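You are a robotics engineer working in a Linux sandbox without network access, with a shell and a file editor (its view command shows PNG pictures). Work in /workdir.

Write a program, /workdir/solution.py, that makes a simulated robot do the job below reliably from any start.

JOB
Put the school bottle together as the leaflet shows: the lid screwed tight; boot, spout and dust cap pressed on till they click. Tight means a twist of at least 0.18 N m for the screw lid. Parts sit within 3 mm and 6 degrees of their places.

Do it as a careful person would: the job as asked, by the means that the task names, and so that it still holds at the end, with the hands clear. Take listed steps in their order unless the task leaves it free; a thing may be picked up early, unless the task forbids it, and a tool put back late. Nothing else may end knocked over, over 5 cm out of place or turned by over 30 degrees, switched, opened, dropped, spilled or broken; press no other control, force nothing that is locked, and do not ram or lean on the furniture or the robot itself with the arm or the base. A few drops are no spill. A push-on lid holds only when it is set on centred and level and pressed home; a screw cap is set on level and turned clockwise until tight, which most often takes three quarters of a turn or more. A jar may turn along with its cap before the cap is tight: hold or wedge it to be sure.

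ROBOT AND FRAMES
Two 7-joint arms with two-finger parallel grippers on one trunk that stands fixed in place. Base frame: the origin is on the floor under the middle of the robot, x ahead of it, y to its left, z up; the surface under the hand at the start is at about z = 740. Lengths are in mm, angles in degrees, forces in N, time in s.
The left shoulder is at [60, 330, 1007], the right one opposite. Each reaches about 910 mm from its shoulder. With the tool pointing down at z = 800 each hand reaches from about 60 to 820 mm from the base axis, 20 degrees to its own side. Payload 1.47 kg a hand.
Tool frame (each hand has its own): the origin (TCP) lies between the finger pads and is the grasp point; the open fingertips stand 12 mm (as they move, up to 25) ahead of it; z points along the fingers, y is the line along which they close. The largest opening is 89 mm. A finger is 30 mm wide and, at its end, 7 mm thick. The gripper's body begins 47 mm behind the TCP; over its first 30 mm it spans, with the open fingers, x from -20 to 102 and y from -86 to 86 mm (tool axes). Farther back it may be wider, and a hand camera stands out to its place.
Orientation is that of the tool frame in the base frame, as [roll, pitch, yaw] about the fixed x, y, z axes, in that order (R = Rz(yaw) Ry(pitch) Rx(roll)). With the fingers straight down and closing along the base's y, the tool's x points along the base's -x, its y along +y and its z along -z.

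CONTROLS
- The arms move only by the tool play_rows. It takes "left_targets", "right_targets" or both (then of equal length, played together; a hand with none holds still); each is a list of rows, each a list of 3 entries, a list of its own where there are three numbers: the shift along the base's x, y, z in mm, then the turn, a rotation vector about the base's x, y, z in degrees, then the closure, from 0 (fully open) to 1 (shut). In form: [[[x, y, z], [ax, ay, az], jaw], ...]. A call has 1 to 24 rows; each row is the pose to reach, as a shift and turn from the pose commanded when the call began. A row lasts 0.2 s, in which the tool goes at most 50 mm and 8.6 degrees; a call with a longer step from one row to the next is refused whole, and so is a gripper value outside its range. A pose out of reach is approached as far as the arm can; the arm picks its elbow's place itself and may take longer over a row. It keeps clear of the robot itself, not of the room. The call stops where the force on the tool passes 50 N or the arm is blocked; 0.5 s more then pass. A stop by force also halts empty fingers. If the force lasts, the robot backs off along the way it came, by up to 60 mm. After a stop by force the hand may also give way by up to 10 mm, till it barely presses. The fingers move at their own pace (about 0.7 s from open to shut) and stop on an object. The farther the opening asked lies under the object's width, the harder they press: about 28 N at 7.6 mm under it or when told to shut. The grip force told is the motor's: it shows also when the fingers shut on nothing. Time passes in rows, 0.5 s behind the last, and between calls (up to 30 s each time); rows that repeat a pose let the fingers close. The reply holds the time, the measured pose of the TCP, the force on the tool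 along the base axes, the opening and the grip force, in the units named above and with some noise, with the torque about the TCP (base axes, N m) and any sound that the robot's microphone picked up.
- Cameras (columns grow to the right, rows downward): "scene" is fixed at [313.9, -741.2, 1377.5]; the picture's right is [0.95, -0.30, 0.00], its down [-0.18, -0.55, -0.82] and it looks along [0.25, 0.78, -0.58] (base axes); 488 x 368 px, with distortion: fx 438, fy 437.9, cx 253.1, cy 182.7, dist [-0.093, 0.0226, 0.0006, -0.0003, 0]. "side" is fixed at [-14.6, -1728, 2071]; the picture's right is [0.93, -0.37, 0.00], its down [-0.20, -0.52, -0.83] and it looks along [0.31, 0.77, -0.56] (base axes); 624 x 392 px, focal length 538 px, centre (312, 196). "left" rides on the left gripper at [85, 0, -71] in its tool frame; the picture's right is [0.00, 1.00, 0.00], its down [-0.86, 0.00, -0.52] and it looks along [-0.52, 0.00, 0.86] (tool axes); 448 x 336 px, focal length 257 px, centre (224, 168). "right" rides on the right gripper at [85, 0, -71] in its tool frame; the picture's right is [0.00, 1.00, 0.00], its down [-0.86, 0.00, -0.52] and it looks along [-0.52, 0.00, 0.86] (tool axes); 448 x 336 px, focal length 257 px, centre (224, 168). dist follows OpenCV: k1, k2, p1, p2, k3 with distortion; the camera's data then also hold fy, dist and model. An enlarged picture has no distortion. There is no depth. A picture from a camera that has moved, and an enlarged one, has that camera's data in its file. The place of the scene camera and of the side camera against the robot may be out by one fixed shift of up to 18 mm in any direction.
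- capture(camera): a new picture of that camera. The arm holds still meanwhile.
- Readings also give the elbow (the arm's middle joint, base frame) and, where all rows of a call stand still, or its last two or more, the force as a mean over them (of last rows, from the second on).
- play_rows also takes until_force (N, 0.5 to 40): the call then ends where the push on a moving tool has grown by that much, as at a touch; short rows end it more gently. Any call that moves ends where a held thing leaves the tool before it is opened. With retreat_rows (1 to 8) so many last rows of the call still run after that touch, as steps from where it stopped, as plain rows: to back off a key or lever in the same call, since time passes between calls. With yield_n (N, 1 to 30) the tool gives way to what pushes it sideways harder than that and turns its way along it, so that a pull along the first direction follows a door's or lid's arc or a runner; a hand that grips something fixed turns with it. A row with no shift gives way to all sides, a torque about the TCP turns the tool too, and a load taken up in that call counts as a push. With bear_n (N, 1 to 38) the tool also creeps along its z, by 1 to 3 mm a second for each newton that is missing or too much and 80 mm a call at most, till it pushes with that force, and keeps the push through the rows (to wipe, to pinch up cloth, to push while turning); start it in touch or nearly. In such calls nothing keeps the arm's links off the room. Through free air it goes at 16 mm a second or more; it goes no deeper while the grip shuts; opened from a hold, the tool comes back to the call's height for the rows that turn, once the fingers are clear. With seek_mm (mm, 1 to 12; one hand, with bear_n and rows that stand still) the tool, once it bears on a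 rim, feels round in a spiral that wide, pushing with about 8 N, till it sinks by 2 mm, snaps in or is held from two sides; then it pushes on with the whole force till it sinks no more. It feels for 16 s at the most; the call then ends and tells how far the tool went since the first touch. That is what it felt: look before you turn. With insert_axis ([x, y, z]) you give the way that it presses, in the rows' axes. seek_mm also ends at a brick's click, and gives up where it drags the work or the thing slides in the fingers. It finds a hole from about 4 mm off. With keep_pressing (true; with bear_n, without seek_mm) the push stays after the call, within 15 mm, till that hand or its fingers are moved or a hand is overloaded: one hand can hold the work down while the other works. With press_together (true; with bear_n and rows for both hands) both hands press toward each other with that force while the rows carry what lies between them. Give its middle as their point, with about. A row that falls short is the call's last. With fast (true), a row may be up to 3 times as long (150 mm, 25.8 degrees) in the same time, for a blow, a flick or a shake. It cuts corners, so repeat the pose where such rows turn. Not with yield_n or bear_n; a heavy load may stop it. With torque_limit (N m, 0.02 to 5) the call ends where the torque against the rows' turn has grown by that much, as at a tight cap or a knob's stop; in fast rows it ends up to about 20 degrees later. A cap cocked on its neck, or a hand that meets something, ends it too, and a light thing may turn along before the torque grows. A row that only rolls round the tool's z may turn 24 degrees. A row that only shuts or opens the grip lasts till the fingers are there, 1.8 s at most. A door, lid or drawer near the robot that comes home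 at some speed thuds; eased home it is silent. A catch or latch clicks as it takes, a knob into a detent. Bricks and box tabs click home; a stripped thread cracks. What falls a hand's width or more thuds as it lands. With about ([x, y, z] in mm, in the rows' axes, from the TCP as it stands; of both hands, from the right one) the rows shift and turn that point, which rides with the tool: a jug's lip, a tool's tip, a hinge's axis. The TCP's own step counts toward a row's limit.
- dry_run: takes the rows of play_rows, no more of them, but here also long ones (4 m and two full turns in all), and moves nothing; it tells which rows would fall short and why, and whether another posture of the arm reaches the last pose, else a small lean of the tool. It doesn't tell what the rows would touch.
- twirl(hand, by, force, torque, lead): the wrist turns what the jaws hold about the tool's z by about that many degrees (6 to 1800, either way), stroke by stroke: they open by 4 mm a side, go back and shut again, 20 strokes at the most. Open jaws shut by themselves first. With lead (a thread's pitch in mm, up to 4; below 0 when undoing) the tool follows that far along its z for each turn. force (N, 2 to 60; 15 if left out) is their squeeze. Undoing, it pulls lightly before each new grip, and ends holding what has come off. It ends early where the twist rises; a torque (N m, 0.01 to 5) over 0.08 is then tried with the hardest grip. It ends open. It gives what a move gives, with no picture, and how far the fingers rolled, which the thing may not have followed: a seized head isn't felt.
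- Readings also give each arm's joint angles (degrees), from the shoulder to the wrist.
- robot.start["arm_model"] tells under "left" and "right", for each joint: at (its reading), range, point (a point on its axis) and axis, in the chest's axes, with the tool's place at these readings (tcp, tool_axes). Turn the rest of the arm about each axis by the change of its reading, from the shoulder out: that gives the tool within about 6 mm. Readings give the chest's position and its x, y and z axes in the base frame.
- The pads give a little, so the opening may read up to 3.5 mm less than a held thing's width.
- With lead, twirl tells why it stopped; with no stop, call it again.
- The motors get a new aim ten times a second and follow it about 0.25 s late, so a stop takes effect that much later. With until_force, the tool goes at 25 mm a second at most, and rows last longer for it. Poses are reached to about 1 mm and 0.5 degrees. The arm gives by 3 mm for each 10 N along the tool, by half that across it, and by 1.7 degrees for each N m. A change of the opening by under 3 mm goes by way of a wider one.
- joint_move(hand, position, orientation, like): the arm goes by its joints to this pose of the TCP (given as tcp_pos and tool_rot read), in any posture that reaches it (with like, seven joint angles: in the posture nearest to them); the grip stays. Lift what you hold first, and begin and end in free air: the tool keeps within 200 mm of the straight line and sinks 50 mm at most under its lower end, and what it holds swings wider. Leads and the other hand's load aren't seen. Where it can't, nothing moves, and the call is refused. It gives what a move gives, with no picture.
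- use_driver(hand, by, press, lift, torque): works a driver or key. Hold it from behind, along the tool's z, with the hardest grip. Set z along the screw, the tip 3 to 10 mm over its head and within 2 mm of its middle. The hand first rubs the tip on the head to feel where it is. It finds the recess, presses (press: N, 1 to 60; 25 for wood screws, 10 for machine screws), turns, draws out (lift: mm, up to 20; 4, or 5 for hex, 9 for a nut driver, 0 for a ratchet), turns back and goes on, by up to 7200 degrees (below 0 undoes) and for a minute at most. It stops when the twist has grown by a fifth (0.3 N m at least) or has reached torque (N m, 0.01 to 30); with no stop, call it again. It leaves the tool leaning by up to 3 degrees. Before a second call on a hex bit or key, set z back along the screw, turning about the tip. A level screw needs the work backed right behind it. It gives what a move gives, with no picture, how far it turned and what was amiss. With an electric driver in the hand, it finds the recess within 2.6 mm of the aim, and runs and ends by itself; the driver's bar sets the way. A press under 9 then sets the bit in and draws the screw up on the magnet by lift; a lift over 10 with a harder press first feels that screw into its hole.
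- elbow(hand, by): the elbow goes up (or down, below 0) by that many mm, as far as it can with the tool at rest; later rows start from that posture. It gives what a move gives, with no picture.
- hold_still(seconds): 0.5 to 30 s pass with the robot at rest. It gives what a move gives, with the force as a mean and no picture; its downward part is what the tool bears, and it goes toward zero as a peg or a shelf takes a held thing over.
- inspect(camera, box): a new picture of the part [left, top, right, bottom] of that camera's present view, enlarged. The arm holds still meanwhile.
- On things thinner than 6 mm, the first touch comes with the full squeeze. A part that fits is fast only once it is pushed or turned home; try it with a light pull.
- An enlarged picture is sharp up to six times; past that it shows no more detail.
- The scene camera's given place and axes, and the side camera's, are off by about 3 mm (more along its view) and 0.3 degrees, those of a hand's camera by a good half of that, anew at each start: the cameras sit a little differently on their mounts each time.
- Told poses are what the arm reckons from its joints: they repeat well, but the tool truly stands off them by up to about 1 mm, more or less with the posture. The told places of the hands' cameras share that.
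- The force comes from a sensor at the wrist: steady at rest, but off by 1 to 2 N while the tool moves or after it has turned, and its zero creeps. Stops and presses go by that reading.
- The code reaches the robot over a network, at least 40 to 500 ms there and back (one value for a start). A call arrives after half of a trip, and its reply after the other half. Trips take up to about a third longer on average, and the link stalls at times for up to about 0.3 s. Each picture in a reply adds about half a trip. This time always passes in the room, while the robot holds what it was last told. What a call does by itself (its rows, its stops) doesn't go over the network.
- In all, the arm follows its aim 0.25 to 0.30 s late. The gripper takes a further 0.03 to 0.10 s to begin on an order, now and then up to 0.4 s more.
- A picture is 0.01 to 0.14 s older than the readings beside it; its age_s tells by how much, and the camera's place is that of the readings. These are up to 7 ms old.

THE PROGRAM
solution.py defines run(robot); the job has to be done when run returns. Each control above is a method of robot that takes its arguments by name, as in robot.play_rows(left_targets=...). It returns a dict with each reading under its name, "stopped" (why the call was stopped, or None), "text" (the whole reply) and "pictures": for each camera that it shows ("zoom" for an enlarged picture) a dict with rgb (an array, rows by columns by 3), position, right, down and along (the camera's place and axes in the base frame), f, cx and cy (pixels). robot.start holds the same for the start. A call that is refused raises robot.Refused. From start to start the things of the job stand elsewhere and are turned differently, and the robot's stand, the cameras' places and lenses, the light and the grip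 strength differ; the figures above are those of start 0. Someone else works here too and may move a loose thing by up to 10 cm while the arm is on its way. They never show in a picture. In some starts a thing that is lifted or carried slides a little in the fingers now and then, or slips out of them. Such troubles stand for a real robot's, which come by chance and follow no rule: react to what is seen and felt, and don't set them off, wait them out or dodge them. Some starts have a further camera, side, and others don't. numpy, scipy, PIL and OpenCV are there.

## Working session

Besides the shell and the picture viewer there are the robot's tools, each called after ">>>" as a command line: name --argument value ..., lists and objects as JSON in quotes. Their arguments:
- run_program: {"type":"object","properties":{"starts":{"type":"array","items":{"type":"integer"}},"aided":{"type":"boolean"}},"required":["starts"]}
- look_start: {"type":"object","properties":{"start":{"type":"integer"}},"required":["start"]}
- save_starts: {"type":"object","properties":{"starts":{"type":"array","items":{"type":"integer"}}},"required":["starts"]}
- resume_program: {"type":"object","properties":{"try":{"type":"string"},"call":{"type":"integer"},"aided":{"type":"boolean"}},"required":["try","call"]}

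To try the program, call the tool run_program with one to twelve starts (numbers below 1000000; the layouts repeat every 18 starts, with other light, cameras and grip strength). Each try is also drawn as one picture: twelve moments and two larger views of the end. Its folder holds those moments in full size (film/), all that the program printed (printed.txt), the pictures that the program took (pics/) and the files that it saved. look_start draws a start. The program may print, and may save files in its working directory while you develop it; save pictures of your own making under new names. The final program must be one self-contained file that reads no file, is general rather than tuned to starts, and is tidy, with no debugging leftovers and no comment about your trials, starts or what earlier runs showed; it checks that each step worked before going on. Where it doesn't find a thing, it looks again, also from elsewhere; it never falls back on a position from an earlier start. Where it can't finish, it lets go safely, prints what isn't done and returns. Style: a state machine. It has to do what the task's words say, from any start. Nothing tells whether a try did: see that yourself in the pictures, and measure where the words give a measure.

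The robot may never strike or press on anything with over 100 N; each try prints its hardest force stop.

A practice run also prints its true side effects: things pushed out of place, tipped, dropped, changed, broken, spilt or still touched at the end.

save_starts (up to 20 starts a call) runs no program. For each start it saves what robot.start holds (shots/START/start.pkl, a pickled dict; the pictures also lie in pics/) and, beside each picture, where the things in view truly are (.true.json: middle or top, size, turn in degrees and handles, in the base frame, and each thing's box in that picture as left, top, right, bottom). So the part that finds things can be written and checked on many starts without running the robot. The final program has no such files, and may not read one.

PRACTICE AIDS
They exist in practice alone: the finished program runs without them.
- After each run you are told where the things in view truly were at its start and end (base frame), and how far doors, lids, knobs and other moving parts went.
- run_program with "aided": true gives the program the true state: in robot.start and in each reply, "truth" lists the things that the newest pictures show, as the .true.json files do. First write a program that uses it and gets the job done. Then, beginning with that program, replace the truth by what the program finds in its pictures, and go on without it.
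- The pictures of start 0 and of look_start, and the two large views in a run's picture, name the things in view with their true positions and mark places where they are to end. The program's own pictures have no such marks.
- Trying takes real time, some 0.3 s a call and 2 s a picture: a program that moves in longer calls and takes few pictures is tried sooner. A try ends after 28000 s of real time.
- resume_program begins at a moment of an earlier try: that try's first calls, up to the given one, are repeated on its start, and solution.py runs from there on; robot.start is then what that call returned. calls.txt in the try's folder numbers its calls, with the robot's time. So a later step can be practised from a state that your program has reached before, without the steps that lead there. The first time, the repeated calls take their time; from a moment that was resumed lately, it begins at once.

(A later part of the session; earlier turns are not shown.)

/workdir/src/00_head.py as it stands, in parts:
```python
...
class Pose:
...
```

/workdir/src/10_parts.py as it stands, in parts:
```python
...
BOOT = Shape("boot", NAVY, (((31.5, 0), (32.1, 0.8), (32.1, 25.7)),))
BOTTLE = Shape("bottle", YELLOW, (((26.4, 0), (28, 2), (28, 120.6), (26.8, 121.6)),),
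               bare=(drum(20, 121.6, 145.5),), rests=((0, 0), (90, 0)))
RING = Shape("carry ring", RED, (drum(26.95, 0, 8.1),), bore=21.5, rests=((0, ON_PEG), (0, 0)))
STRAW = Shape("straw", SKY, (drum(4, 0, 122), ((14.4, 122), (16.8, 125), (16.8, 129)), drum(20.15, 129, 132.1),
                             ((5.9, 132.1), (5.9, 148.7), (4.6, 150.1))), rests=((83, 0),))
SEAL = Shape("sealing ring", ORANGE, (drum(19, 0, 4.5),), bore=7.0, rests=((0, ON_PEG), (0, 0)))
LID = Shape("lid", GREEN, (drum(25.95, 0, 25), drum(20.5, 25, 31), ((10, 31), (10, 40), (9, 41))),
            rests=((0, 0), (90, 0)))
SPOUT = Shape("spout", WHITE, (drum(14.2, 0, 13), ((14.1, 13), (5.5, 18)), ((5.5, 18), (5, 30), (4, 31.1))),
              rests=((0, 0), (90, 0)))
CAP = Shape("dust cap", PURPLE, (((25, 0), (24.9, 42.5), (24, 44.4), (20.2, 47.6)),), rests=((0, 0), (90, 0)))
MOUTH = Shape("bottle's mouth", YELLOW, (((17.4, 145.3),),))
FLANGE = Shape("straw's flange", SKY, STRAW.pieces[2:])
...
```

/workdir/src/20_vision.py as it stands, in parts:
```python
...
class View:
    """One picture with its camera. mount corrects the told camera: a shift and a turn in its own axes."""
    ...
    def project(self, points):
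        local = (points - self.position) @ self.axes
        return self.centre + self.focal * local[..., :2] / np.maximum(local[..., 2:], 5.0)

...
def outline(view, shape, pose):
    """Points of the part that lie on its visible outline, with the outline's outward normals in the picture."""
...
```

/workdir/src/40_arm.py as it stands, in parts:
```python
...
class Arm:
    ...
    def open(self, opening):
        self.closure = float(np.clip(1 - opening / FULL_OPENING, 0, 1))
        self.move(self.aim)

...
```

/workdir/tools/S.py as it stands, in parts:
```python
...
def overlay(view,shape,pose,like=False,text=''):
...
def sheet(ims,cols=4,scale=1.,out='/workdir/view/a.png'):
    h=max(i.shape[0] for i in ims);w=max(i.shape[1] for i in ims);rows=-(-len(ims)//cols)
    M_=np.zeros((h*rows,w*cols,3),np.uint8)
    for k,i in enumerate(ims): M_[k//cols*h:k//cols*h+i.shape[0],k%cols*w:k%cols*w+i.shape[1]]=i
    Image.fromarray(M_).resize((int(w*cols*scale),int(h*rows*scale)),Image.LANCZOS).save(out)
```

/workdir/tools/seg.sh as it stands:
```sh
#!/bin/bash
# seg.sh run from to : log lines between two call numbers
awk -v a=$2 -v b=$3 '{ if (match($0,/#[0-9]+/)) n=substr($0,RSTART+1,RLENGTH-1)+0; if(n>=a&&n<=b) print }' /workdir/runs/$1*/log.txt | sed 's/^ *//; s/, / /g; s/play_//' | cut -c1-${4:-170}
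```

>>> run_program --starts '[0,1,2,3,12,13]' --aided true

```text
start 0: the program ran to its end; ended at 130 s after 98 calls; force stops 0; side effects: none; picture: runs/017_start0/film.png
truly, at the start (base frame, mm): bottle boot middle [509.0, -117.0, 753.0], turned 25.0 degrees; carry ring middle [499.0, -258.0, 762.0], turned -168.0 degrees; drinking straw middle [706.0, -287.0, 753.0], turned 151.0 degrees; sealing ring middle [586.0, -240.0, 760.0], turned 102.0 degrees; school bottle middle [470.0, 7.0, 813.0], turned 119.0 degrees; screw lid middle [651.0, -23.0, 761.0], turned 154.0 degrees; drinking spout middle [733.0, 138.0, 755.0], turned 54.0 degrees; dust cap middle [593.0, 103.0, 764.0], turned -29.0 degrees; drying stand middle [582.0, -241.0, 770.0], turned -78.0 degrees; plait tassel middle [773.0, 322.0, 754.0], turned -90.0 degrees
truly, at the end (base frame, mm): bottle boot middle [509.0, -117.0, 753.0], turned 25.0 degrees; carry ring middle [499.0, -258.0, 762.0], turned -168.0 degrees; drinking straw middle [706.0, -287.0, 753.0], turned 151.0 degrees; sealing ring middle [586.0, -240.0, 760.0], turned 102.0 degrees; school bottle middle [470.0, 7.0, 813.0], turned 119.0 degrees; screw lid middle [651.0, -23.0, 761.0], turned 154.0 degrees; drinking spout middle [733.0, 138.0, 755.0], turned 54.0 degrees; dust cap middle [593.0, 103.0, 764.0], turned -29.0 degrees
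CALIBRATE: the sealing ring is no longer where it was
CALIBRATE: the sealing ring is no longer where it was
CALIBRATE: the sealing ring is no longer where it was
CALIBRATE: the sealing ring is no longer where it was
Not done: boot, bottle, carry ring, straw, sealing ring, lid, spout, dust cap.

start 1: the program ran to its end; ended at 133 s after 108 calls; force stops 0; side effects: none; picture: runs/017_start1/film.png
truly, at the start (base frame, mm): bottle boot middle [642.0, 37.0, 753.0], turned 27.0 degrees; carry ring middle [538.0, -63.0, 762.0], turned 164.0 degrees; drinking straw middle [414.0, -16.0, 753.0], turned 170.0 degrees; sealing ring middle [624.0, -87.0, 760.0], turned 74.0 degrees; school bottle middle [607.0, 143.0, 813.0], turned 6.0 degrees; screw lid middle [499.0, 142.0, 761.0], turned -14.0 degrees; drinking spout middle [385.0, 245.0, 755.0], turned 141.0 degrees; dust cap middle [545.0, 258.0, 764.0], turned -87.0 degrees; drying stand middle [619.0, -86.0, 770.0], turned -106.0 degrees
truly, at the end (base frame, mm): bottle boot middle [642.0, 37.0, 753.0], turned 27.0 degrees; carry ring middle [538.0, -63.0, 762.0], turned 164.0 degrees; drinking straw middle [414.0, -16.0, 753.0], turned 170.0 degrees; sealing ring middle [624.0, -87.0, 760.0], turned 74.0 degrees; school bottle middle [607.0, 143.0, 813.0], turned 6.0 degrees; screw lid middle [499.0, 142.0, 761.0], turned -14.0 degrees; drinking spout middle [385.0, 245.0, 755.0], turned 141.0 degrees; dust cap middle [545.0, 258.0, 764.0], turned -87.0 degrees; heat knob middle [538.0, -660.0, 749.0], turned -40.0 degrees
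CALIBRATE: the dust cap is no longer where it was
CALIBRATE: the dust cap is no longer where it was
CALIBRATE: the dust cap is no longer where it was
CALIBRATE: the dust cap is no longer where it was
Not done: boot, bottle, carry ring, straw, sealing ring, lid, spout, dust cap.

start 2: the program ran to its end; ended at 436 s after 299 calls; force stops 0; side effects: sb bottle is still touched; picture: runs/017_start2/film.png
truly, at the start (base frame, mm): bottle boot middle [490.0, 66.0, 753.0], turned -67.0 degrees; carry ring middle [400.0, -262.0, 762.0], turned 169.0 degrees; drinking straw middle [706.0, 0.0, 753.0], turned 22.0 degrees; sealing ring middle [487.0, -280.0, 760.0], turned 79.0 degrees; school bottle middle [444.0, -108.0, 813.0], turned 134.0 degrees; screw lid middle [600.0, 28.0, 761.0], turned 132.0 degrees; drinking spout middle [743.0, 108.0, 755.0], turned 179.0 degrees; dust cap middle [612.0, -113.0, 764.0], turned -155.0 degrees; drying stand middle [483.0, -279.0, 770.0], turned -101.0 degrees; plait tassel middle [723.0, 272.0, 754.0], turned -90.0 degrees; moon ornament middle [716.0, 350.0, 750.0], turned -90.0 degrees
truly, at the end (base frame, mm): bottle boot middle [493.0, 67.0, 753.0], turned -81.0 degrees; carry ring middle [481.0, 69.0, 871.0], turned 169.0 degrees; drinking straw middle [494.0, 67.0, 837.0], turned -170.0 degrees; sealing ring middle [494.0, 67.0, 896.0], turned 108.0 degrees; school bottle middle [493.0, 67.0, 818.0], turned 144.0 degrees; screw lid middle [493.0, 67.0, 897.0], turned -68.0 degrees; drinking spout middle [743.0, 108.0, 755.0], turned 179.0 degrees; dust cap middle [612.0, -113.0, 764.0], turned -155.0 degrees; plait tassel middle [723.0, 272.0, 754.0], turned -90.0 degrees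; drying stand middle [484.0, -277.0, 770.0], turned -101.0 degrees; jewellery tray middle [763.0, 305.0, 745.0], turned -90.0 degrees; moon ornament middle [716.0, 350.0, 750.0], turned -90.0 degrees; large head jewel middle [803.0, 265.0, 750.0], turned -90.0 degrees; bottle leaflet middle [890.0, -90.0, 873.0], turned -94.0 degrees; medium medallion middle [808.0, 350.0, 750.0], turned -90.0 degrees
Traceback (most recent call last):
  File "solution.py", line 1457, in run
    try: Job(robot).run()
         ~~~~~~~~~~~~~~^^
  File "solution.py", line 1065, in run
    state = getattr(self, state.name.lower())()
  File "solution.py", line 1451, in f
    try: return f0(self)
                ~~^^^^^^
  File "solution.py", line 1264, in screw
    self.let_bottle_go()
    ^^^^^^^^^^^^^^^^^^
AttributeError: 'Job' object has no attribute 'let_bottle_go'

start 3: the program ran to its end; ended at 259 s after 207 calls; force stops 0; side effects: sb straw is still touched; picture: runs/017_start3/film.png
truly, at the start (base frame, mm): bottle boot middle [488.0, 103.0, 753.0], turned -91.0 degrees; carry ring middle [489.0, -260.0, 762.0], turned -180.0 degrees; drinking straw middle [481.0, -351.0, 753.0], turned -81.0 degrees; sealing ring middle [578.0, -260.0, 760.0], turned 90.0 degrees; school bottle middle [606.0, -63.0, 813.0], turned 45.0 degrees; screw lid middle [585.0, 34.0, 761.0], turned 174.0 degrees; drinking spout middle [470.0, -110.0, 755.0], turned 7.0 degrees; dust cap middle [555.0, -148.0, 764.0], turned 178.0 degrees; drying stand middle [573.0, -260.0, 770.0], turned -90.0 degrees
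truly, at the end (base frame, mm): bottle boot middle [489.0, 103.0, 753.0], turned -90.0 degrees; carry ring middle [475.0, 103.0, 871.0], turned 179.0 degrees; drinking straw middle [254.0, -525.0, 1056.0], turned 139.0 degrees; sealing ring middle [578.0, -260.0, 760.0], turned 90.0 degrees; school bottle middle [489.0, 103.0, 818.0], turned 54.0 degrees; screw lid middle [585.0, 34.0, 761.0], turned 174.0 degrees; drinking spout middle [470.0, -110.0, 755.0], turned 7.0 degrees; dust cap middle [555.0, -148.0, 764.0], turned 178.0 degrees
GRASP: the straw is not between the fingers
CARRY: the bottle's mouth is no longer where it was
CARRY: the bottle's mouth is no longer where it was
CARRY: the bottle's mouth is no longer where it was
Not done: straw, sealing ring, lid, spout, dust cap.

start 12: the program ran to its end; ended at 156 s after 108 calls; force stops 0; side effects: none; picture: runs/017_start12/film.png
truly, at the start (base frame, mm): bottle boot middle [550.0, 201.0, 753.0], turned 167.0 degrees; carry ring middle [426.0, -136.0, 762.0], turned -158.0 degrees; drinking straw middle [724.0, 42.0, 753.0], turned 0.0 degrees; sealing ring middle [509.0, -102.0, 760.0], turned 112.0 degrees; school bottle middle [557.0, 30.0, 813.0], turned -100.0 degrees; screw lid middle [423.0, 178.0, 761.0], turned -180.0 degrees; drinking spout middle [461.0, 94.0, 755.0], turned 29.0 degrees; dust cap middle [684.0, 184.0, 764.0], turned 104.0 degrees; drying stand middle [504.0, -104.0, 770.0], turned -68.0 degrees
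truly, at the end (base frame, mm): bottle boot middle [550.0, 201.0, 753.0], turned 167.0 degrees; carry ring middle [426.0, -136.0, 762.0], turned -158.0 degrees; drinking straw middle [724.0, 42.0, 753.0], turned 0.0 degrees; sealing ring middle [509.0, -102.0, 760.0], turned 112.0 degrees; school bottle middle [557.0, 30.0, 813.0], turned -100.0 degrees; screw lid middle [423.0, 178.0, 761.0], turned -180.0 degrees; drinking spout middle [461.0, 94.0, 755.0], turned 29.0 degrees; dust cap middle [684.0, 184.0, 764.0], turned 104.0 degrees; heat knob middle [538.0, -660.0, 749.0], turned -40.0 degrees
CALIBRATE: the dust cap is no longer where it was
CALIBRATE: the dust cap is no longer where it was
CALIBRATE: the dust cap is no longer where it was
CALIBRATE: the dust cap is no longer where it was
Not done: boot, bottle, carry ring, straw, sealing ring, lid, spout, dust cap.

start 13: the program ran to its end; ended at 465 s after 363 calls; force stops 0; side effects: sb bottle is still touched; picture: runs/017_start13/film.png
truly, at the start (base frame, mm): bottle boot middle [623.0, -68.0, 753.0], turned 98.0 degrees; carry ring middle [476.0, -222.0, 762.0], turned -166.0 degrees; drinking straw middle [385.0, -111.0, 753.0], turned -51.0 degrees; sealing ring middle [563.0, -200.0, 760.0], turned 104.0 degrees; school bottle middle [582.0, 47.0, 813.0], turned 84.0 degrees; screw lid middle [441.0, 39.0, 761.0], turned -161.0 degrees; drinking spout middle [362.0, 138.0, 755.0], turned 121.0 degrees; dust cap middle [337.0, 28.0, 764.0], turned 110.0 degrees; plait tassel middle [673.0, 322.0, 754.0], turned -90.0 degrees; moon ornament middle [666.0, 400.0, 750.0], turned -90.0 degrees; jewellery tray middle [713.0, 355.0, 745.0], turned -90.0 degrees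; large head jewel middle [753.0, 315.0, 750.0], turned -90.0 degrees; drying stand middle [558.0, -202.0, 770.0], turned -76.0 degrees; medium medallion middle [758.0, 400.0, 750.0], turned -90.0 degrees; bottle leaflet middle [847.0, -31.0, 873.0], turned -86.0 degrees
truly, at the end (base frame, mm): bottle boot middle [513.0, -67.0, 753.0], turned 161.0 degrees; carry ring middle [499.0, -66.0, 871.0], turned 173.0 degrees; drinking straw middle [513.0, -67.0, 837.0], turned -65.0 degrees; sealing ring middle [512.0, -67.0, 896.0], turned 66.0 degrees; school bottle middle [512.0, -67.0, 818.0], turned 68.0 degrees; screw lid middle [512.0, -67.0, 897.0], turned -18.0 degrees; drinking spout middle [362.0, 138.0, 755.0], turned 121.0 degrees; dust cap middle [337.0, 28.0, 764.0], turned 110.0 degrees; drying stand middle [558.0, -202.0, 770.0], turned -76.0 degrees; bottle leaflet middle [847.0, -31.0, 873.0], turned -86.0 degrees; plait tassel middle [673.0, 322.0, 754.0], turned -90.0 degrees
APPROACH: the bottle is no longer where it was
SET_ON: the sealing ring stops 16 mm above its place
Traceback (most recent call last):
  File "solution.py", line 1457, in run
    try: Job(robot).run()
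         ~~~~~~~~~~~~~~^^
  File "solution.py", line 1065, in run
    state = getattr(self, state.name.lower())()
  File "solution.py", line 1451, in f
    try: return f0(self)
                ~~^^^^^^
  File "solution.py", line 1264, in screw
    self.let_bottle_go()
    ^^^^^^^^^^^^^^^^^^
AttributeError: 'Job' object has no attribute 'let_bottle_go'
```

```bash
cd /workdir && cat > tools/F.py <<'EOF'
from S import *
ALL={s.name:s for s in (BOOT,BOTTLE,RING,STRAW,SEAL,LID,SPOUT,CAP,MOUTH,FLANGE)}
_C={}
def load(run,i):
    if run not in _C: _C[run]=pickle.load(open(glob.glob(f'/workdir/runs/{run}/fits.pkl')[0],'rb'))
    vs,name,p0,p1,spreads,q,t=_C[run][i]
    views=[]
    for pic,tint,pos,axes,hid in vs:
        v=View(pic,tint);v.position=pos;v.axes=axes;v.hidden=np.unpackbits(hid)[:v.hidden.size].reshape(v.hidden.shape);views.append(v)
    return views,ALL[name],Pose(**p0),Pose(**p1),spreads,q,t
if __name__=='__main__':
    ims=[];like='-l' in sys.argv
    for a in sys.argv[1:]:
        if a[0]=='-':continue
        run,idx=a.split(':');n,s=run.split('_');run=f'{int(n):03d}_start{s}'
        for i in idx.split(','):
            views,sh,p0,p1,sp,q,t=load(run,int(i))
            for v in views:
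                im=overlay(v,sh,p1,text=f'{a.split(":")[0]}:{i} {sh.name} q{q:.2f}')
                for p in v.project(outline(v,sh,p0)[0])[::3]: cv2.circle(im,tuple(int(x) for x in p),1,(255,255,255),-1)
                ims.append(im)
                if like: ims.append(overlay(v,sh,None,like=True))
    sheet(ims,cols=min(len(ims),3 if len(ims) in (3,5,6,9) and not like else 4),scale=1 if len(ims)<4 else .75)
EOF
for s in 0 1 12; do grep -v '^    #' runs/017_start$s/log.txt | grep -B4 -m1 SETBACK | cut -c1-200; done; grep -v '^    #' runs/017_start3/log.txt | grep -B3 -m2 SETBACK | cut -c1-200;  grep -v '^    #' runs/017_start13/log.txt | grep -B4 -m2 SETBACK | cut -c1-200
```

```text
  fit13 #19 sealing ring q0.42 n118 at [ 590.5 -233.8  742.3] tilt 0.0 d [-1.3  0.4  0.   0.   0.   0. ] err [  4.5   6.2 -17.7] true tilt 0
CALIBRATE boot right #19 t27.3
  fit14 #21 sealing ring q0.58 n117 at [ 588.1 -239.2  759.7] tilt 0.0 d [-0.5 -0.6  0.   0.   0.   0. ] err [ 2.1  0.8 -0.3] true tilt 0
  fit15 #24 sealing ring q0.46 n109 at [ 588.3 -238.4  759.7] tilt 0.0 d [-0.4  0.1  0.  -0.   0.   0. ] err [ 2.3  1.6 -0.3] true tilt 0
SETBACK the sealing ring is no longer where it was
  fit18 #31 sealing ring q0.98 n113 at [623.2 -86.1 759.6] tilt 0.0 d [ 0.7  1.  -0.   0.   0.  -0. ] err [-0.8  0.9 -0.4] true tilt 0
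  fit19 #31 sealing ring q0.99 n555 at [623.  -86.9 759.6] tilt 0.0 d [ 0.4  0.2 -0.   0.   0.   0.   0.3  0.3  0.2 -0.  -0.2  0.2] err [-1.   0.1 -0.4] true tilt 0
  fit20 #34 dust cap q0.59 n199 at [544.4 255.5 763.7] tilt 0.0 d [ 0.7  0.1 -0.   0.   0.  -0. ] err [-0.6 -2.5 -0.3] true tilt 0
  fit21 #36 dust cap q0.47 n219 at [544.3 256.4 763.7] tilt 0.0 d [ 0.6  1.  -0.1  0.   0.  -0. ] err [-0.7 -1.6 -0.3] true tilt 0
SETBACK the dust cap is no longer where it was
  fit18 #31 lid q0.70 n168 at [422.6 177.8 760.6] tilt 0.0 d [ 1.3  1.   0.1 -0.   0.  -0. ] err [-0.4 -0.2 -0.4] true tilt 0
  fit19 #31 lid q0.96 n841 at [423.1 177.9 760.6] tilt 0.0 d [ 1.8  1.1  0.   0.   0.   0.   0.5  0.8  3.9  0.2 -0.   0.1] err [ 0.1 -0.1 -0.4] true tilt 0
  fit20 #35 dust cap q0.64 n196 at [684.2 184.4 763.9] tilt 0.0 d [-1.5  0.8  0.  -0.   0.  -0. ] err [ 0.2  0.4 -0.1] true tilt 0
  fit21 #37 dust cap q0.42 n222 at [684.3 183.6 763.9] tilt 0.0 d [-1.5  0.   0.  -0.  -0.   0. ] err [ 0.3 -0.4 -0.1] true tilt 0
SETBACK the dust cap is no longer where it was
  fit50 #141 straw q0.93 n199 at [ 480.1 -352.1  752.2] tilt 82.9 d [-0.6 -0.1 -1.1  0.1 -0.4  0.1] err [-0.9 -1.1 -0.8] true tilt 83
GRASP straw right #141 t162.4
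  fit51 #144 straw q0.99 n138 at [ 478.7 -344.9  752.6] tilt 82.9 d [-1.4  7.2  0.4 -0.  -0.  -1.1] err [-0.3 -1.9 -0.4] true tilt 83
SETBACK the straw is not between the fingers
--
  fit64 #169 straw q0.98 n120 at [ 478.4 -344.4  752.7] tilt 83.0 d [-0.3  0.1 -0.  -0.   0.1  0.2] err [-0.6 -1.4 -0.3] true tilt 83
CARRY straw right #171 t200.2
  fit65 #174 bottle's mouth q0.28 n67 at [490.6 101.4 890.3] tilt 0.0 d [ 0.7 -0.8 -0.  -0.  -0.   0. ] err [ 1.6 -1.6 -0.3] true tilt 0
SETBACK the bottle's mouth is no longer where it was
  fit43 #88 boot q1.00 n260 at [510.8 -67.5 753.4] tilt 0.5 d [ 0.8  2.5  0.5 -0.2  0.4  0. ] err [0.8 0.5 0.4] true tilt 0
PLAN bottle right #88 t118.8
APPROACH bottle right #88 t118.8
  fit44 #92 bottle q0.20 n176 at [575.9  57.3 812.8] tilt 0.0 d [-6.5  9.5  0.   0.   0.  -0. ] err [-6.1 10.3 -0.2] true tilt 0
SETBACK the bottle is no longer where it was
--
CARRY sealing ring right #250 t298.8
  fit75 #252 straw's flange q0.75 n124 at [510.5 -68.1 901.2] tilt 0.0 d [ 0.7 -0.5  0.1  0.   0.   0. ] err [ 0.5 -0.1 -0.3] true tilt 0
SET_ON sealing ring right #252 t302.3
  fit76 #254 sealing ring q0.83 n65 at [511.4 -68.5 934.3] tilt 0.7 d [ 0.4 -0.3  0.2  0.  -0.6  0. ] err [-0.6  0.5 -0.7] true tilt 2
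SETBACK the sealing ring stops 16 mm above its place
```

```bash
cd /workdir && grep -v '^    #' runs/017_start0/log.txt | head -16 | cut -c1-160;  python3 tools/F.py 17_0:13,15 17_1:21 17_3:51,65 17_13:44,75,76; tools/seg.sh 017_start13 252 262 | sed 's/q \[.*\]//'; tools/seg.sh 017_start3 140 145 | sed 's/q \[.*\]//'
```

```text
SURVEY boot left #0 t0.0
  fit0 #7 boot q0.76 n220 at [ 509.7 -114.1  752.8] tilt 0.0 d [-1.6 -1.3 -0.   0.  -0.   0. ] err [ 0.7  2.9 -0.2] true tilt 0
  fit1 #8 bottle q0.86 n209 at [470.    9.3 812.8] tilt 0.0 d [-0.2 -3.9  0.  -0.  -0.  -0. ] err [ 0.   2.3 -0.2] true tilt 0
  fit2 #8 bottle q0.51 n231 at [458.6 -35.2 768. ] tilt 90.7 d [-2.5  2.6  0.   0.7 -0.2 -5.1] err [-11.4 -42.2 -45. ] true tilt 0
  fit3 #9 lid q0.98 n188 at [651.5 -20.  760.5] tilt 0.0 d [-1.3 -0.5 -0.   0.  -0.   0. ] err [ 0.5  3.  -0.5] true tilt 0
  fit4 #9 lid q0.34 n206 at [653.1 -10.4 766.3] tilt 91.7 d [ 0.6 -0.6  0.3  0.3  1.7 -1.8] err [ 2.1 12.6  5.3] true tilt 0
  fit5 #10 spout q0.97 n138 at [733.6 142.  755.6] tilt 0.0 d [-1.4  0.9  0.   0.  -0.   0. ] err [0.6 4.  0.6] true tilt 0
  fit6 #10 spout q0.50 n153 at [736.5 139.8 754.2] tilt 93.3 d [-0.9 -0.7  0.   1.8  2.8 -7. ] err [ 3.5  1.8 -0.8] true tilt 0
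  fit7 #11 dust cap q0.90 n239 at [593.3 106.8 763.8] tilt 0.0 d [-0.6  0.3 -0.  -0.  -0.   0. ] err [ 0.3  3.8 -0.2] true tilt 0
  fit8 #11 dust cap q0.27 n224 at [593.2 109.9 764.5] tilt 91.8 d [-0.3  0.8 -0.5 -1.8 -0.3  2.5] err [0.2 6.9 0.5] true tilt 0
  fit9 #17 carry ring q0.91 n152 at [ 514.8 -253.8  761.5] tilt 0.0 d [-0.5 -0.3  0.   0.   0.   0. ] err [ 2.1  1.3 -0.5] true tilt 0
  fit10 #17 carry ring q0.47 n150 at [ 515.9 -249.1  744.1] tilt 0.0 d [ 0.9  0.1  0.   0.  -0.  -0. ] err [  3.2   6.  -17.9] true tilt 0
  fit11 #18 straw q0.93 n258 at [ 708.8 -286.3  754.6] tilt 82.8 d [-2.2 -1.8  1.2  0.1 -0.2  3.3] err [2.8 0.7 1.6] true tilt 83
  fit12 #19 sealing ring q0.98 n117 at [ 588.6 -238.6  759.7] tilt 0.0 d [-0.2  0.5  0.   0.  -0.   0. ] err [ 2.6  1.4 -0.3] true tilt 0
  fit13 #19 sealing ring q0.42 n118 at [ 590.5 -233.8  742.3] tilt 0.0 d [-1.3  0.4  0.   0.   0.   0. ] err [  4.5   6.2 -17.7] true tilt 0
CALIBRATE boot right #19 t27.3
fit75 #252 straw's flange q0.75 n124 at [510.5 -68.1 901.2] tilt 0.0 d [ 0.7 -0.5  0.1  0.   0.   0. ] err [ 0.5 -0.1 -0.3] true tilt 0
SET_ON sealing ring right #252 t302.3
#253 t304.1 r 5 [511.6 -68.9 956.8] [-180.0 0.1 -19.9] w 37.6 g 27.8 F [0.0 0.0 0.2] Tz 0.0 
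fit76 #254 sealing ring q0.83 n65 at [511.4 -68.5 934.3] tilt 0.7 d [ 0.4 -0.3  0.2  0.  -0.6  0. ] err [-0.6  0.5 -0.7] true tilt 2
#255 t305.0 r 1 [511.6 -68.5 942.7] [179.9 0.1 -19.9] w 37.6 g 27.9 F [0.3 0.2 -0.5] Tz 0.0 
#256 t305.8 r 1 [511.6 -68.7 940.7] [-180.0 0.1 -19.9] w 37.6 g 27.8 F [-0.3 0.4 -0.3] Tz 0.0 
#257 t306.6 r 1 [511.8 -68.5 938.5] [-180.0 0.1 -19.9] w 37.6 g 27.4 F [-0.1 0.3 -0.3] Tz 0.0 
#258 t307.6 r 1 [511.0 -67.9 936.5] [-180.0 0.1 -19.9] w 37.6 g 28.3 F [-0.3 -0.1 -0.3] Tz 0.0 
#259 t308.4 r 1 [511.3 -68.1 935.2] [179.8 -0.4 -19.9] w 37.6 g 28.0 F [-0.6 0.0 -0.2] Tz 0.0 
#260 t309.1 r 1 [511.3 -68.1 934.1] [180.0 0.1 -20.4] w 37.6 g 27.8 F [-0.5 0.6 1.9] Tz 0.0 
SETBACK the sealing ring stops 16 mm above its place
RECOVER sealing ring right #260 t309.1
SURVEY sealing ring right #260 t309.1
#261 t309.9 r 1 [510.4 -69.0 954.5] [179.9 0.1 -20.4] w 37.6 g 27.7 F [0.1 0.0 -0.1] Tz 0.0 
#262 t312.9 r 12 [299.0 -470.4 1078.4] [180.0 -0.1 -81.7] w 37.6 g 28.0 F [0.0 0.6 -0.1] Tz -0.01 
#140 t162.4 r 3 [421.0 -366.7 847.9] [179.9 7.4 14.6] w 28.5 g 0.1 F [0.0 0.2 -0.1] Tz 0.01 
fit50 #141 straw q0.93 n199 at [ 480.1 -352.1  752.2] tilt 82.9 d [-0.6 -0.1 -1.1  0.1 -0.4  0.1] err [-0.9 -1.1 -0.8] true tilt 83
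GRASP straw right #141 t162.4
#142 t163.3 r 1 [418.9 -368.1 838.1] [-179.9 7.0 14.7] w 28.5 g 0.0 F [0.2 -0.4 0.2] Tz 0.01 
#143 t166.5 r 13 [411.2 -369.8 776.7] [-179.9 7.0 14.7] w 28.5 g 0.0 F [-0.2 0.4 0.2] Tz 0.0 
fit51 #144 straw q0.99 n138 at [ 478.7 -344.9  752.6] tilt 82.9 d [-1.4  7.2  0.4 -0.  -0.  -1.1] err [-0.3 -1.9 -0.4] true tilt 83
SETBACK the straw is not between the fingers
RECOVER straw right #144 t166.5
#145 t167.5 r 1 [411.3 -369.8 776.9] [-179.9 6.9 14.7] w 28.5 g 0.2 F [0.2 0.2 0.0] Tz 0.0 
```

View /workdir/view/a.png

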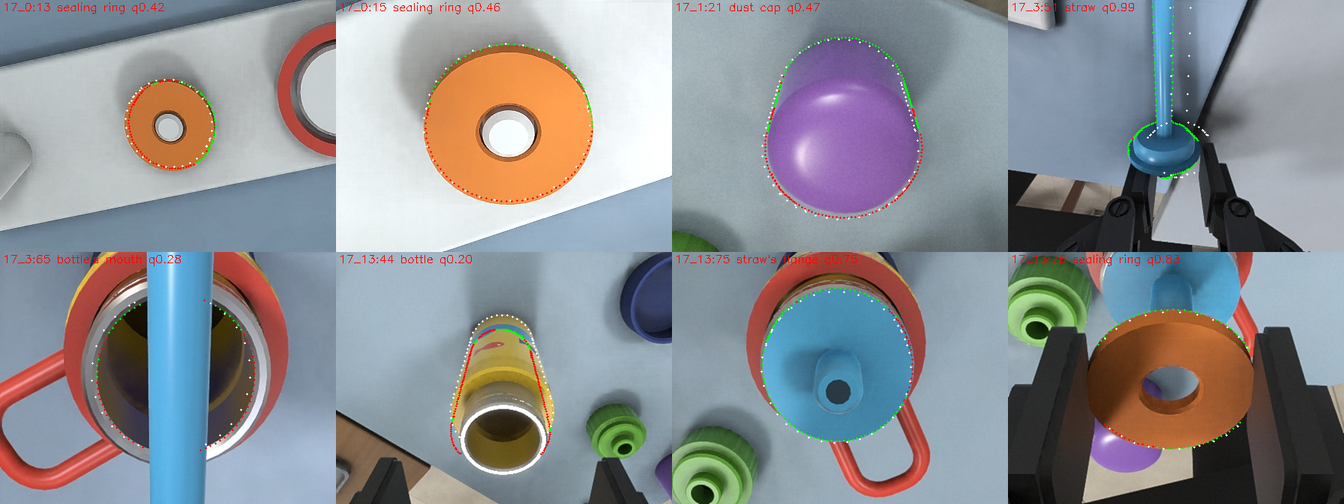

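```bash
cd /workdir && sed -n '/^STEADY/,$p' runs/017_start2/log.txt | sed 's/^ *//; s/, / /g; s/play_//' | cut -c1-260; grep -h "mouth q" runs/01[47]*/log.txt | cut -c1-130;  python3 tools/F.py $(for r in 14_7 17_2 17_13; do d=runs/0${r%_*}_start${r#*_}; echo $r:$(grep "mouth q" $d/log.txt | sed 's/ *fit\([0-9]*\).*/\1/' | paste -sd,); done)
```

```text
STEADY lid right #275 t359.1
#276 t361.0 r 1 [424.7 54.7 973.7] [-179.9 0.1 10.0] w 88.4 g 0.0 F [0.4 0.0 0.2] Tz 0.0 q [26 12 21 101 -4 67 39]
#277 t362.2 r 2 [424.2 54.9 1020.0] [-179.9 0.1 10.0] w 88.4 g 0.1 F [0.4 0.3 -0.1] Tz 0.0 q [26 10 21 95 -4 74 39]
#278 t365.6 r 13 [529.4 -31.7 1020.7] [179.8 64.7 -70.0] w 88.4 g 0.0 F [0.1 -0.4 1.1] Tz -0.01 q [1 20 9 99 60 83 60]
#279 t367.1 r 4 [529.7 -31.5 880.9] [180.0 64.8 -70.0] w 88.4 g 0.0 F [0.4 -0.3 1.0] Tz 0.01 q [0 33 12 103 60 73 46]
fit65 #280 bottle q0.48 n192 at [493.1  66.3 817.8] tilt 0.0 d [-0.5 -0.9  0.1 -0.   0.  -0. ] err [ 1.1 -0.7 -0.2] true tilt 0
#281 t372.4 r 21 [496.8 57.6 836.2] [179.9 64.7 -70.2] w 88.4 g 0.0 F [0.4 -0.1 -0.3] Tz 0.06 q [8 37 16 105 67 62 44]
#282 t373.3 r 1 [496.8 57.4 836.4] [179.9 64.7 -70.1] w 88.4 g 0.0 F [0.5 0.2 -0.1] Tz 0.08 q [8 37 16 105 67 62 44]
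#283 t374.2 r 1 [497.9 57.0 835.4] [-179.3 65.1 -69.5] w 88.4 g 0.0 F [0.4 0.2 -0.2] Tz 0.06 q [7 38 16 104 67 62 43]
#284 t375.1 r 1 [497.8 56.9 835.4] [-179.4 65.1 -69.5] w 88.4 g 0.0 F [0.5 0.2 -0.2] Tz 0.07 q [7 38 16 104 67 62 43]
#285 t377.0 r 1 [496.7 56.9 836.4] [-180.0 65.1 -70.0] w 56.0 g 27.7 F [0.3 0.2 -0.2] Tz 0.09 q [7 37 16 105 67 62 44]
SCREW lid left #285 t377.0
#286 t379.2 l 1 [299.3 470.0 1079.0] [180.0 0.4 88.5] w 68.8 g 0.1 F [-1.4 2.0 -0.1] Tz 0.0 q [-18 -39 -8 132 -4 87 64]
#287 t383.1 l 12 [494.4 67.3 1004.7] [179.7 -0.3 30.3] w 68.8 g 0.0 F [-0.6 0.2 0.2] Tz 0.0 q [9 6 23 103 -2 70 63]
#288 t384.9 l 1 [493.4 66.3 982.2] [179.8 -0.3 30.2] w 68.8 g 0.0 F [-0.6 0.1 0.3] Tz -0.01 q [9 6 23 106 -3 66 63]
fit66 #289 lid q0.92 n169 at [492.8  68.4 903.4] tilt 0.0 d [-0.8  1.2 -0.1  0.  -0.   0. ] err [-0.2  0.4  0.4] true tilt 0
#290 t388.9 l 15 [493.5 67.9 912.5] [179.8 -0.3 30.3] w 68.8 g 0.1 F [-0.1 -0.1 0.3] Tz 0.01 q [9 10 22 114 -5 55 65]
#291 t390.0 l 1 [493.1 68.1 911.5] [-179.8 0.1 30.2] w 68.8 g 0.1 F [-0.2 0.2 -0.5] Tz 0.02 q [9 11 22 113 -5 56 65]
#292 t427.9 l twirl0 [493.7 67.7 907.1] [-179.6 0.2 -112.1] w 64.4 g 0.0 F [-1.0 2.7 -0.7] Tz 0.0 q [3 11 29 114 -7 55 -75] !! fingers rolled: 565.0 strokes: 5 stopped: the twist at the wrist rose to the torque asked for
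#293 t429.8 l 1 [493.7 67.7 907.2] [-179.6 0.2 -112.1] w 50.4 g 27.7 F [-0.5 2.9 -0.4] Tz 0.1 q [3 11 29 114 -7 55 -75]
#294 t430.7 l 1 [493.7 67.8 907.2] [-179.6 0.2 -112.3] w 50.4 g 27.6 F [-1.1 2.7 -0.4] Tz 0.0 q [3 11 29 114 -7 55 -75]
#295 t431.6 l 1 [493.8 67.9 907.2] [-179.6 0.2 -112.8] w 50.4 g 27.5 F [-0.7 2.4 -0.9] Tz 0.28 q [3 11 29 114 -7 55 -76]
#296 t432.5 l 1 [493.8 67.9 907.2] [-179.6 0.1 -113.1] w 50.4 g 27.9 F [-1.1 2.4 -0.5] Tz 0.47 q [3 11 29 114 -7 55 -76]
#297 t433.5 l 1 [493.8 67.8 907.1] [-179.6 0.1 -112.7] w 50.4 g 27.9 F [-0.8 2.4 -0.5] Tz 0.1 q [3 11 29 114 -7 55 -76]
#298 t434.6 l 1 [493.8 67.8 907.1] [-179.6 0.1 -112.7] w 68.8 g 0.1 F [-0.9 2.9 -0.6] Tz 0.0 q [3 11 29 114 -7 55 -76]
#299 t436.3 l 5 [493.6 68.2 977.1] [-179.6 0.1 -112.7] w 68.4 g 0.0 F [-0.9 2.9 -1.0] Tz 0.0 q [3 7 29 107 -4 65 -78]
  fit48 #127 bottle's mouth q0.74 n174 at [381.9 180.1 890.2] tilt 2.1 d [ 1.6 -0.4 -0.1  1.5 -1.5 -0. ] err [ 2.9  2.  -0.3] true
  fit52 #141 bottle's mouth q0.75 n87 at [382.  180.2 890.2] tilt 0.0 d [ 0.1  0.1 -0.1  0.  -0.   0. ] err [ 1.   0.2 -0.3] true 
  fit57 #182 bottle's mouth q0.57 n69 at [382.  180.6 890.3] tilt 0.0 d [-0.3  0.4  0.  -0.  -0.   0. ] err [ 1.   0.6 -0.2] true 
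  fit62 #147 bottle's mouth q0.79 n174 at [510.5 -67.2 890.2] tilt 0.6 d [-0.4  0.7 -0.1  0.4 -0.5 -0. ] err [ 1.1  1.2 -0.3] true
  fit65 #158 bottle's mouth q0.76 n87 at [510.5 -67.6 890.4] tilt 0.0 d [-0.  -0.4  0.1  0.   0.   0. ] err [ 0.5  0.4 -0.2] true 
  fit70 #203 bottle's mouth q0.54 n69 at [509.9 -66.9 890.3] tilt 0.0 d [-1.5  0.8 -0.   0.   0.   0. ] err [-0.1  1.1 -0.3] true 
  fit44 #96 bottle's mouth q0.83 n174 at [492.9  66.  891.5] tilt 0.4 d [ 0.7  0.2  1.2  0.  -0.4  0. ] err [ 2.4 -0.   0.9] true 
  fit47 #111 bottle's mouth q0.80 n87 at [490.8  66.7 890.2] tilt 0.0 d [-2.1  0.7 -0.1  0.  -0.   0. ] err [-0.2  0.7 -0.4] true 
  fit52 #157 bottle's mouth q0.58 n69 at [492.4  66.  890.3] tilt 0.0 d [ 1.5 -0.7  0.   0.  -0.  -0. ] err [ 1.4  0.  -0.2] true 
  fit44 #95 bottle's mouth q0.63 n174 at [489.9 101.7 889.3] tilt 2.6 d [ 0.4  0.8 -1.  -0.1 -2.6 -0. ] err [ 4.2 -1.4 -1.2] true 
  fit47 #106 bottle's mouth q0.71 n87 at [490.3 101.5 890.2] tilt 0.0 d [ 0.3 -0.2 -0.1 -0.  -0.   0. ] err [ 1.3 -1.5 -0.3] true 
  fit65 #174 bottle's mouth q0.28 n67 at [490.6 101.4 890.3] tilt 0.0 d [ 0.7 -0.8 -0.  -0.  -0.   0. ] err [ 1.6 -1.6 -0.3] true 
  fit76 #190 bottle's mouth q0.33 n67 at [490.1 101.7 890.3] tilt 0.0 d [ 0.2 -0.5 -0.   0.  -0.  -0. ] err [ 1.1 -1.3 -0.3] true 
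  fit87 #205 bottle's mouth q0.36 n67 at [490.1 101.4 890.3] tilt 0.0 d [ 0.2 -0.8 -0.   0.  -0.  -0. ] err [ 1.1 -1.6 -0.3] true 
```

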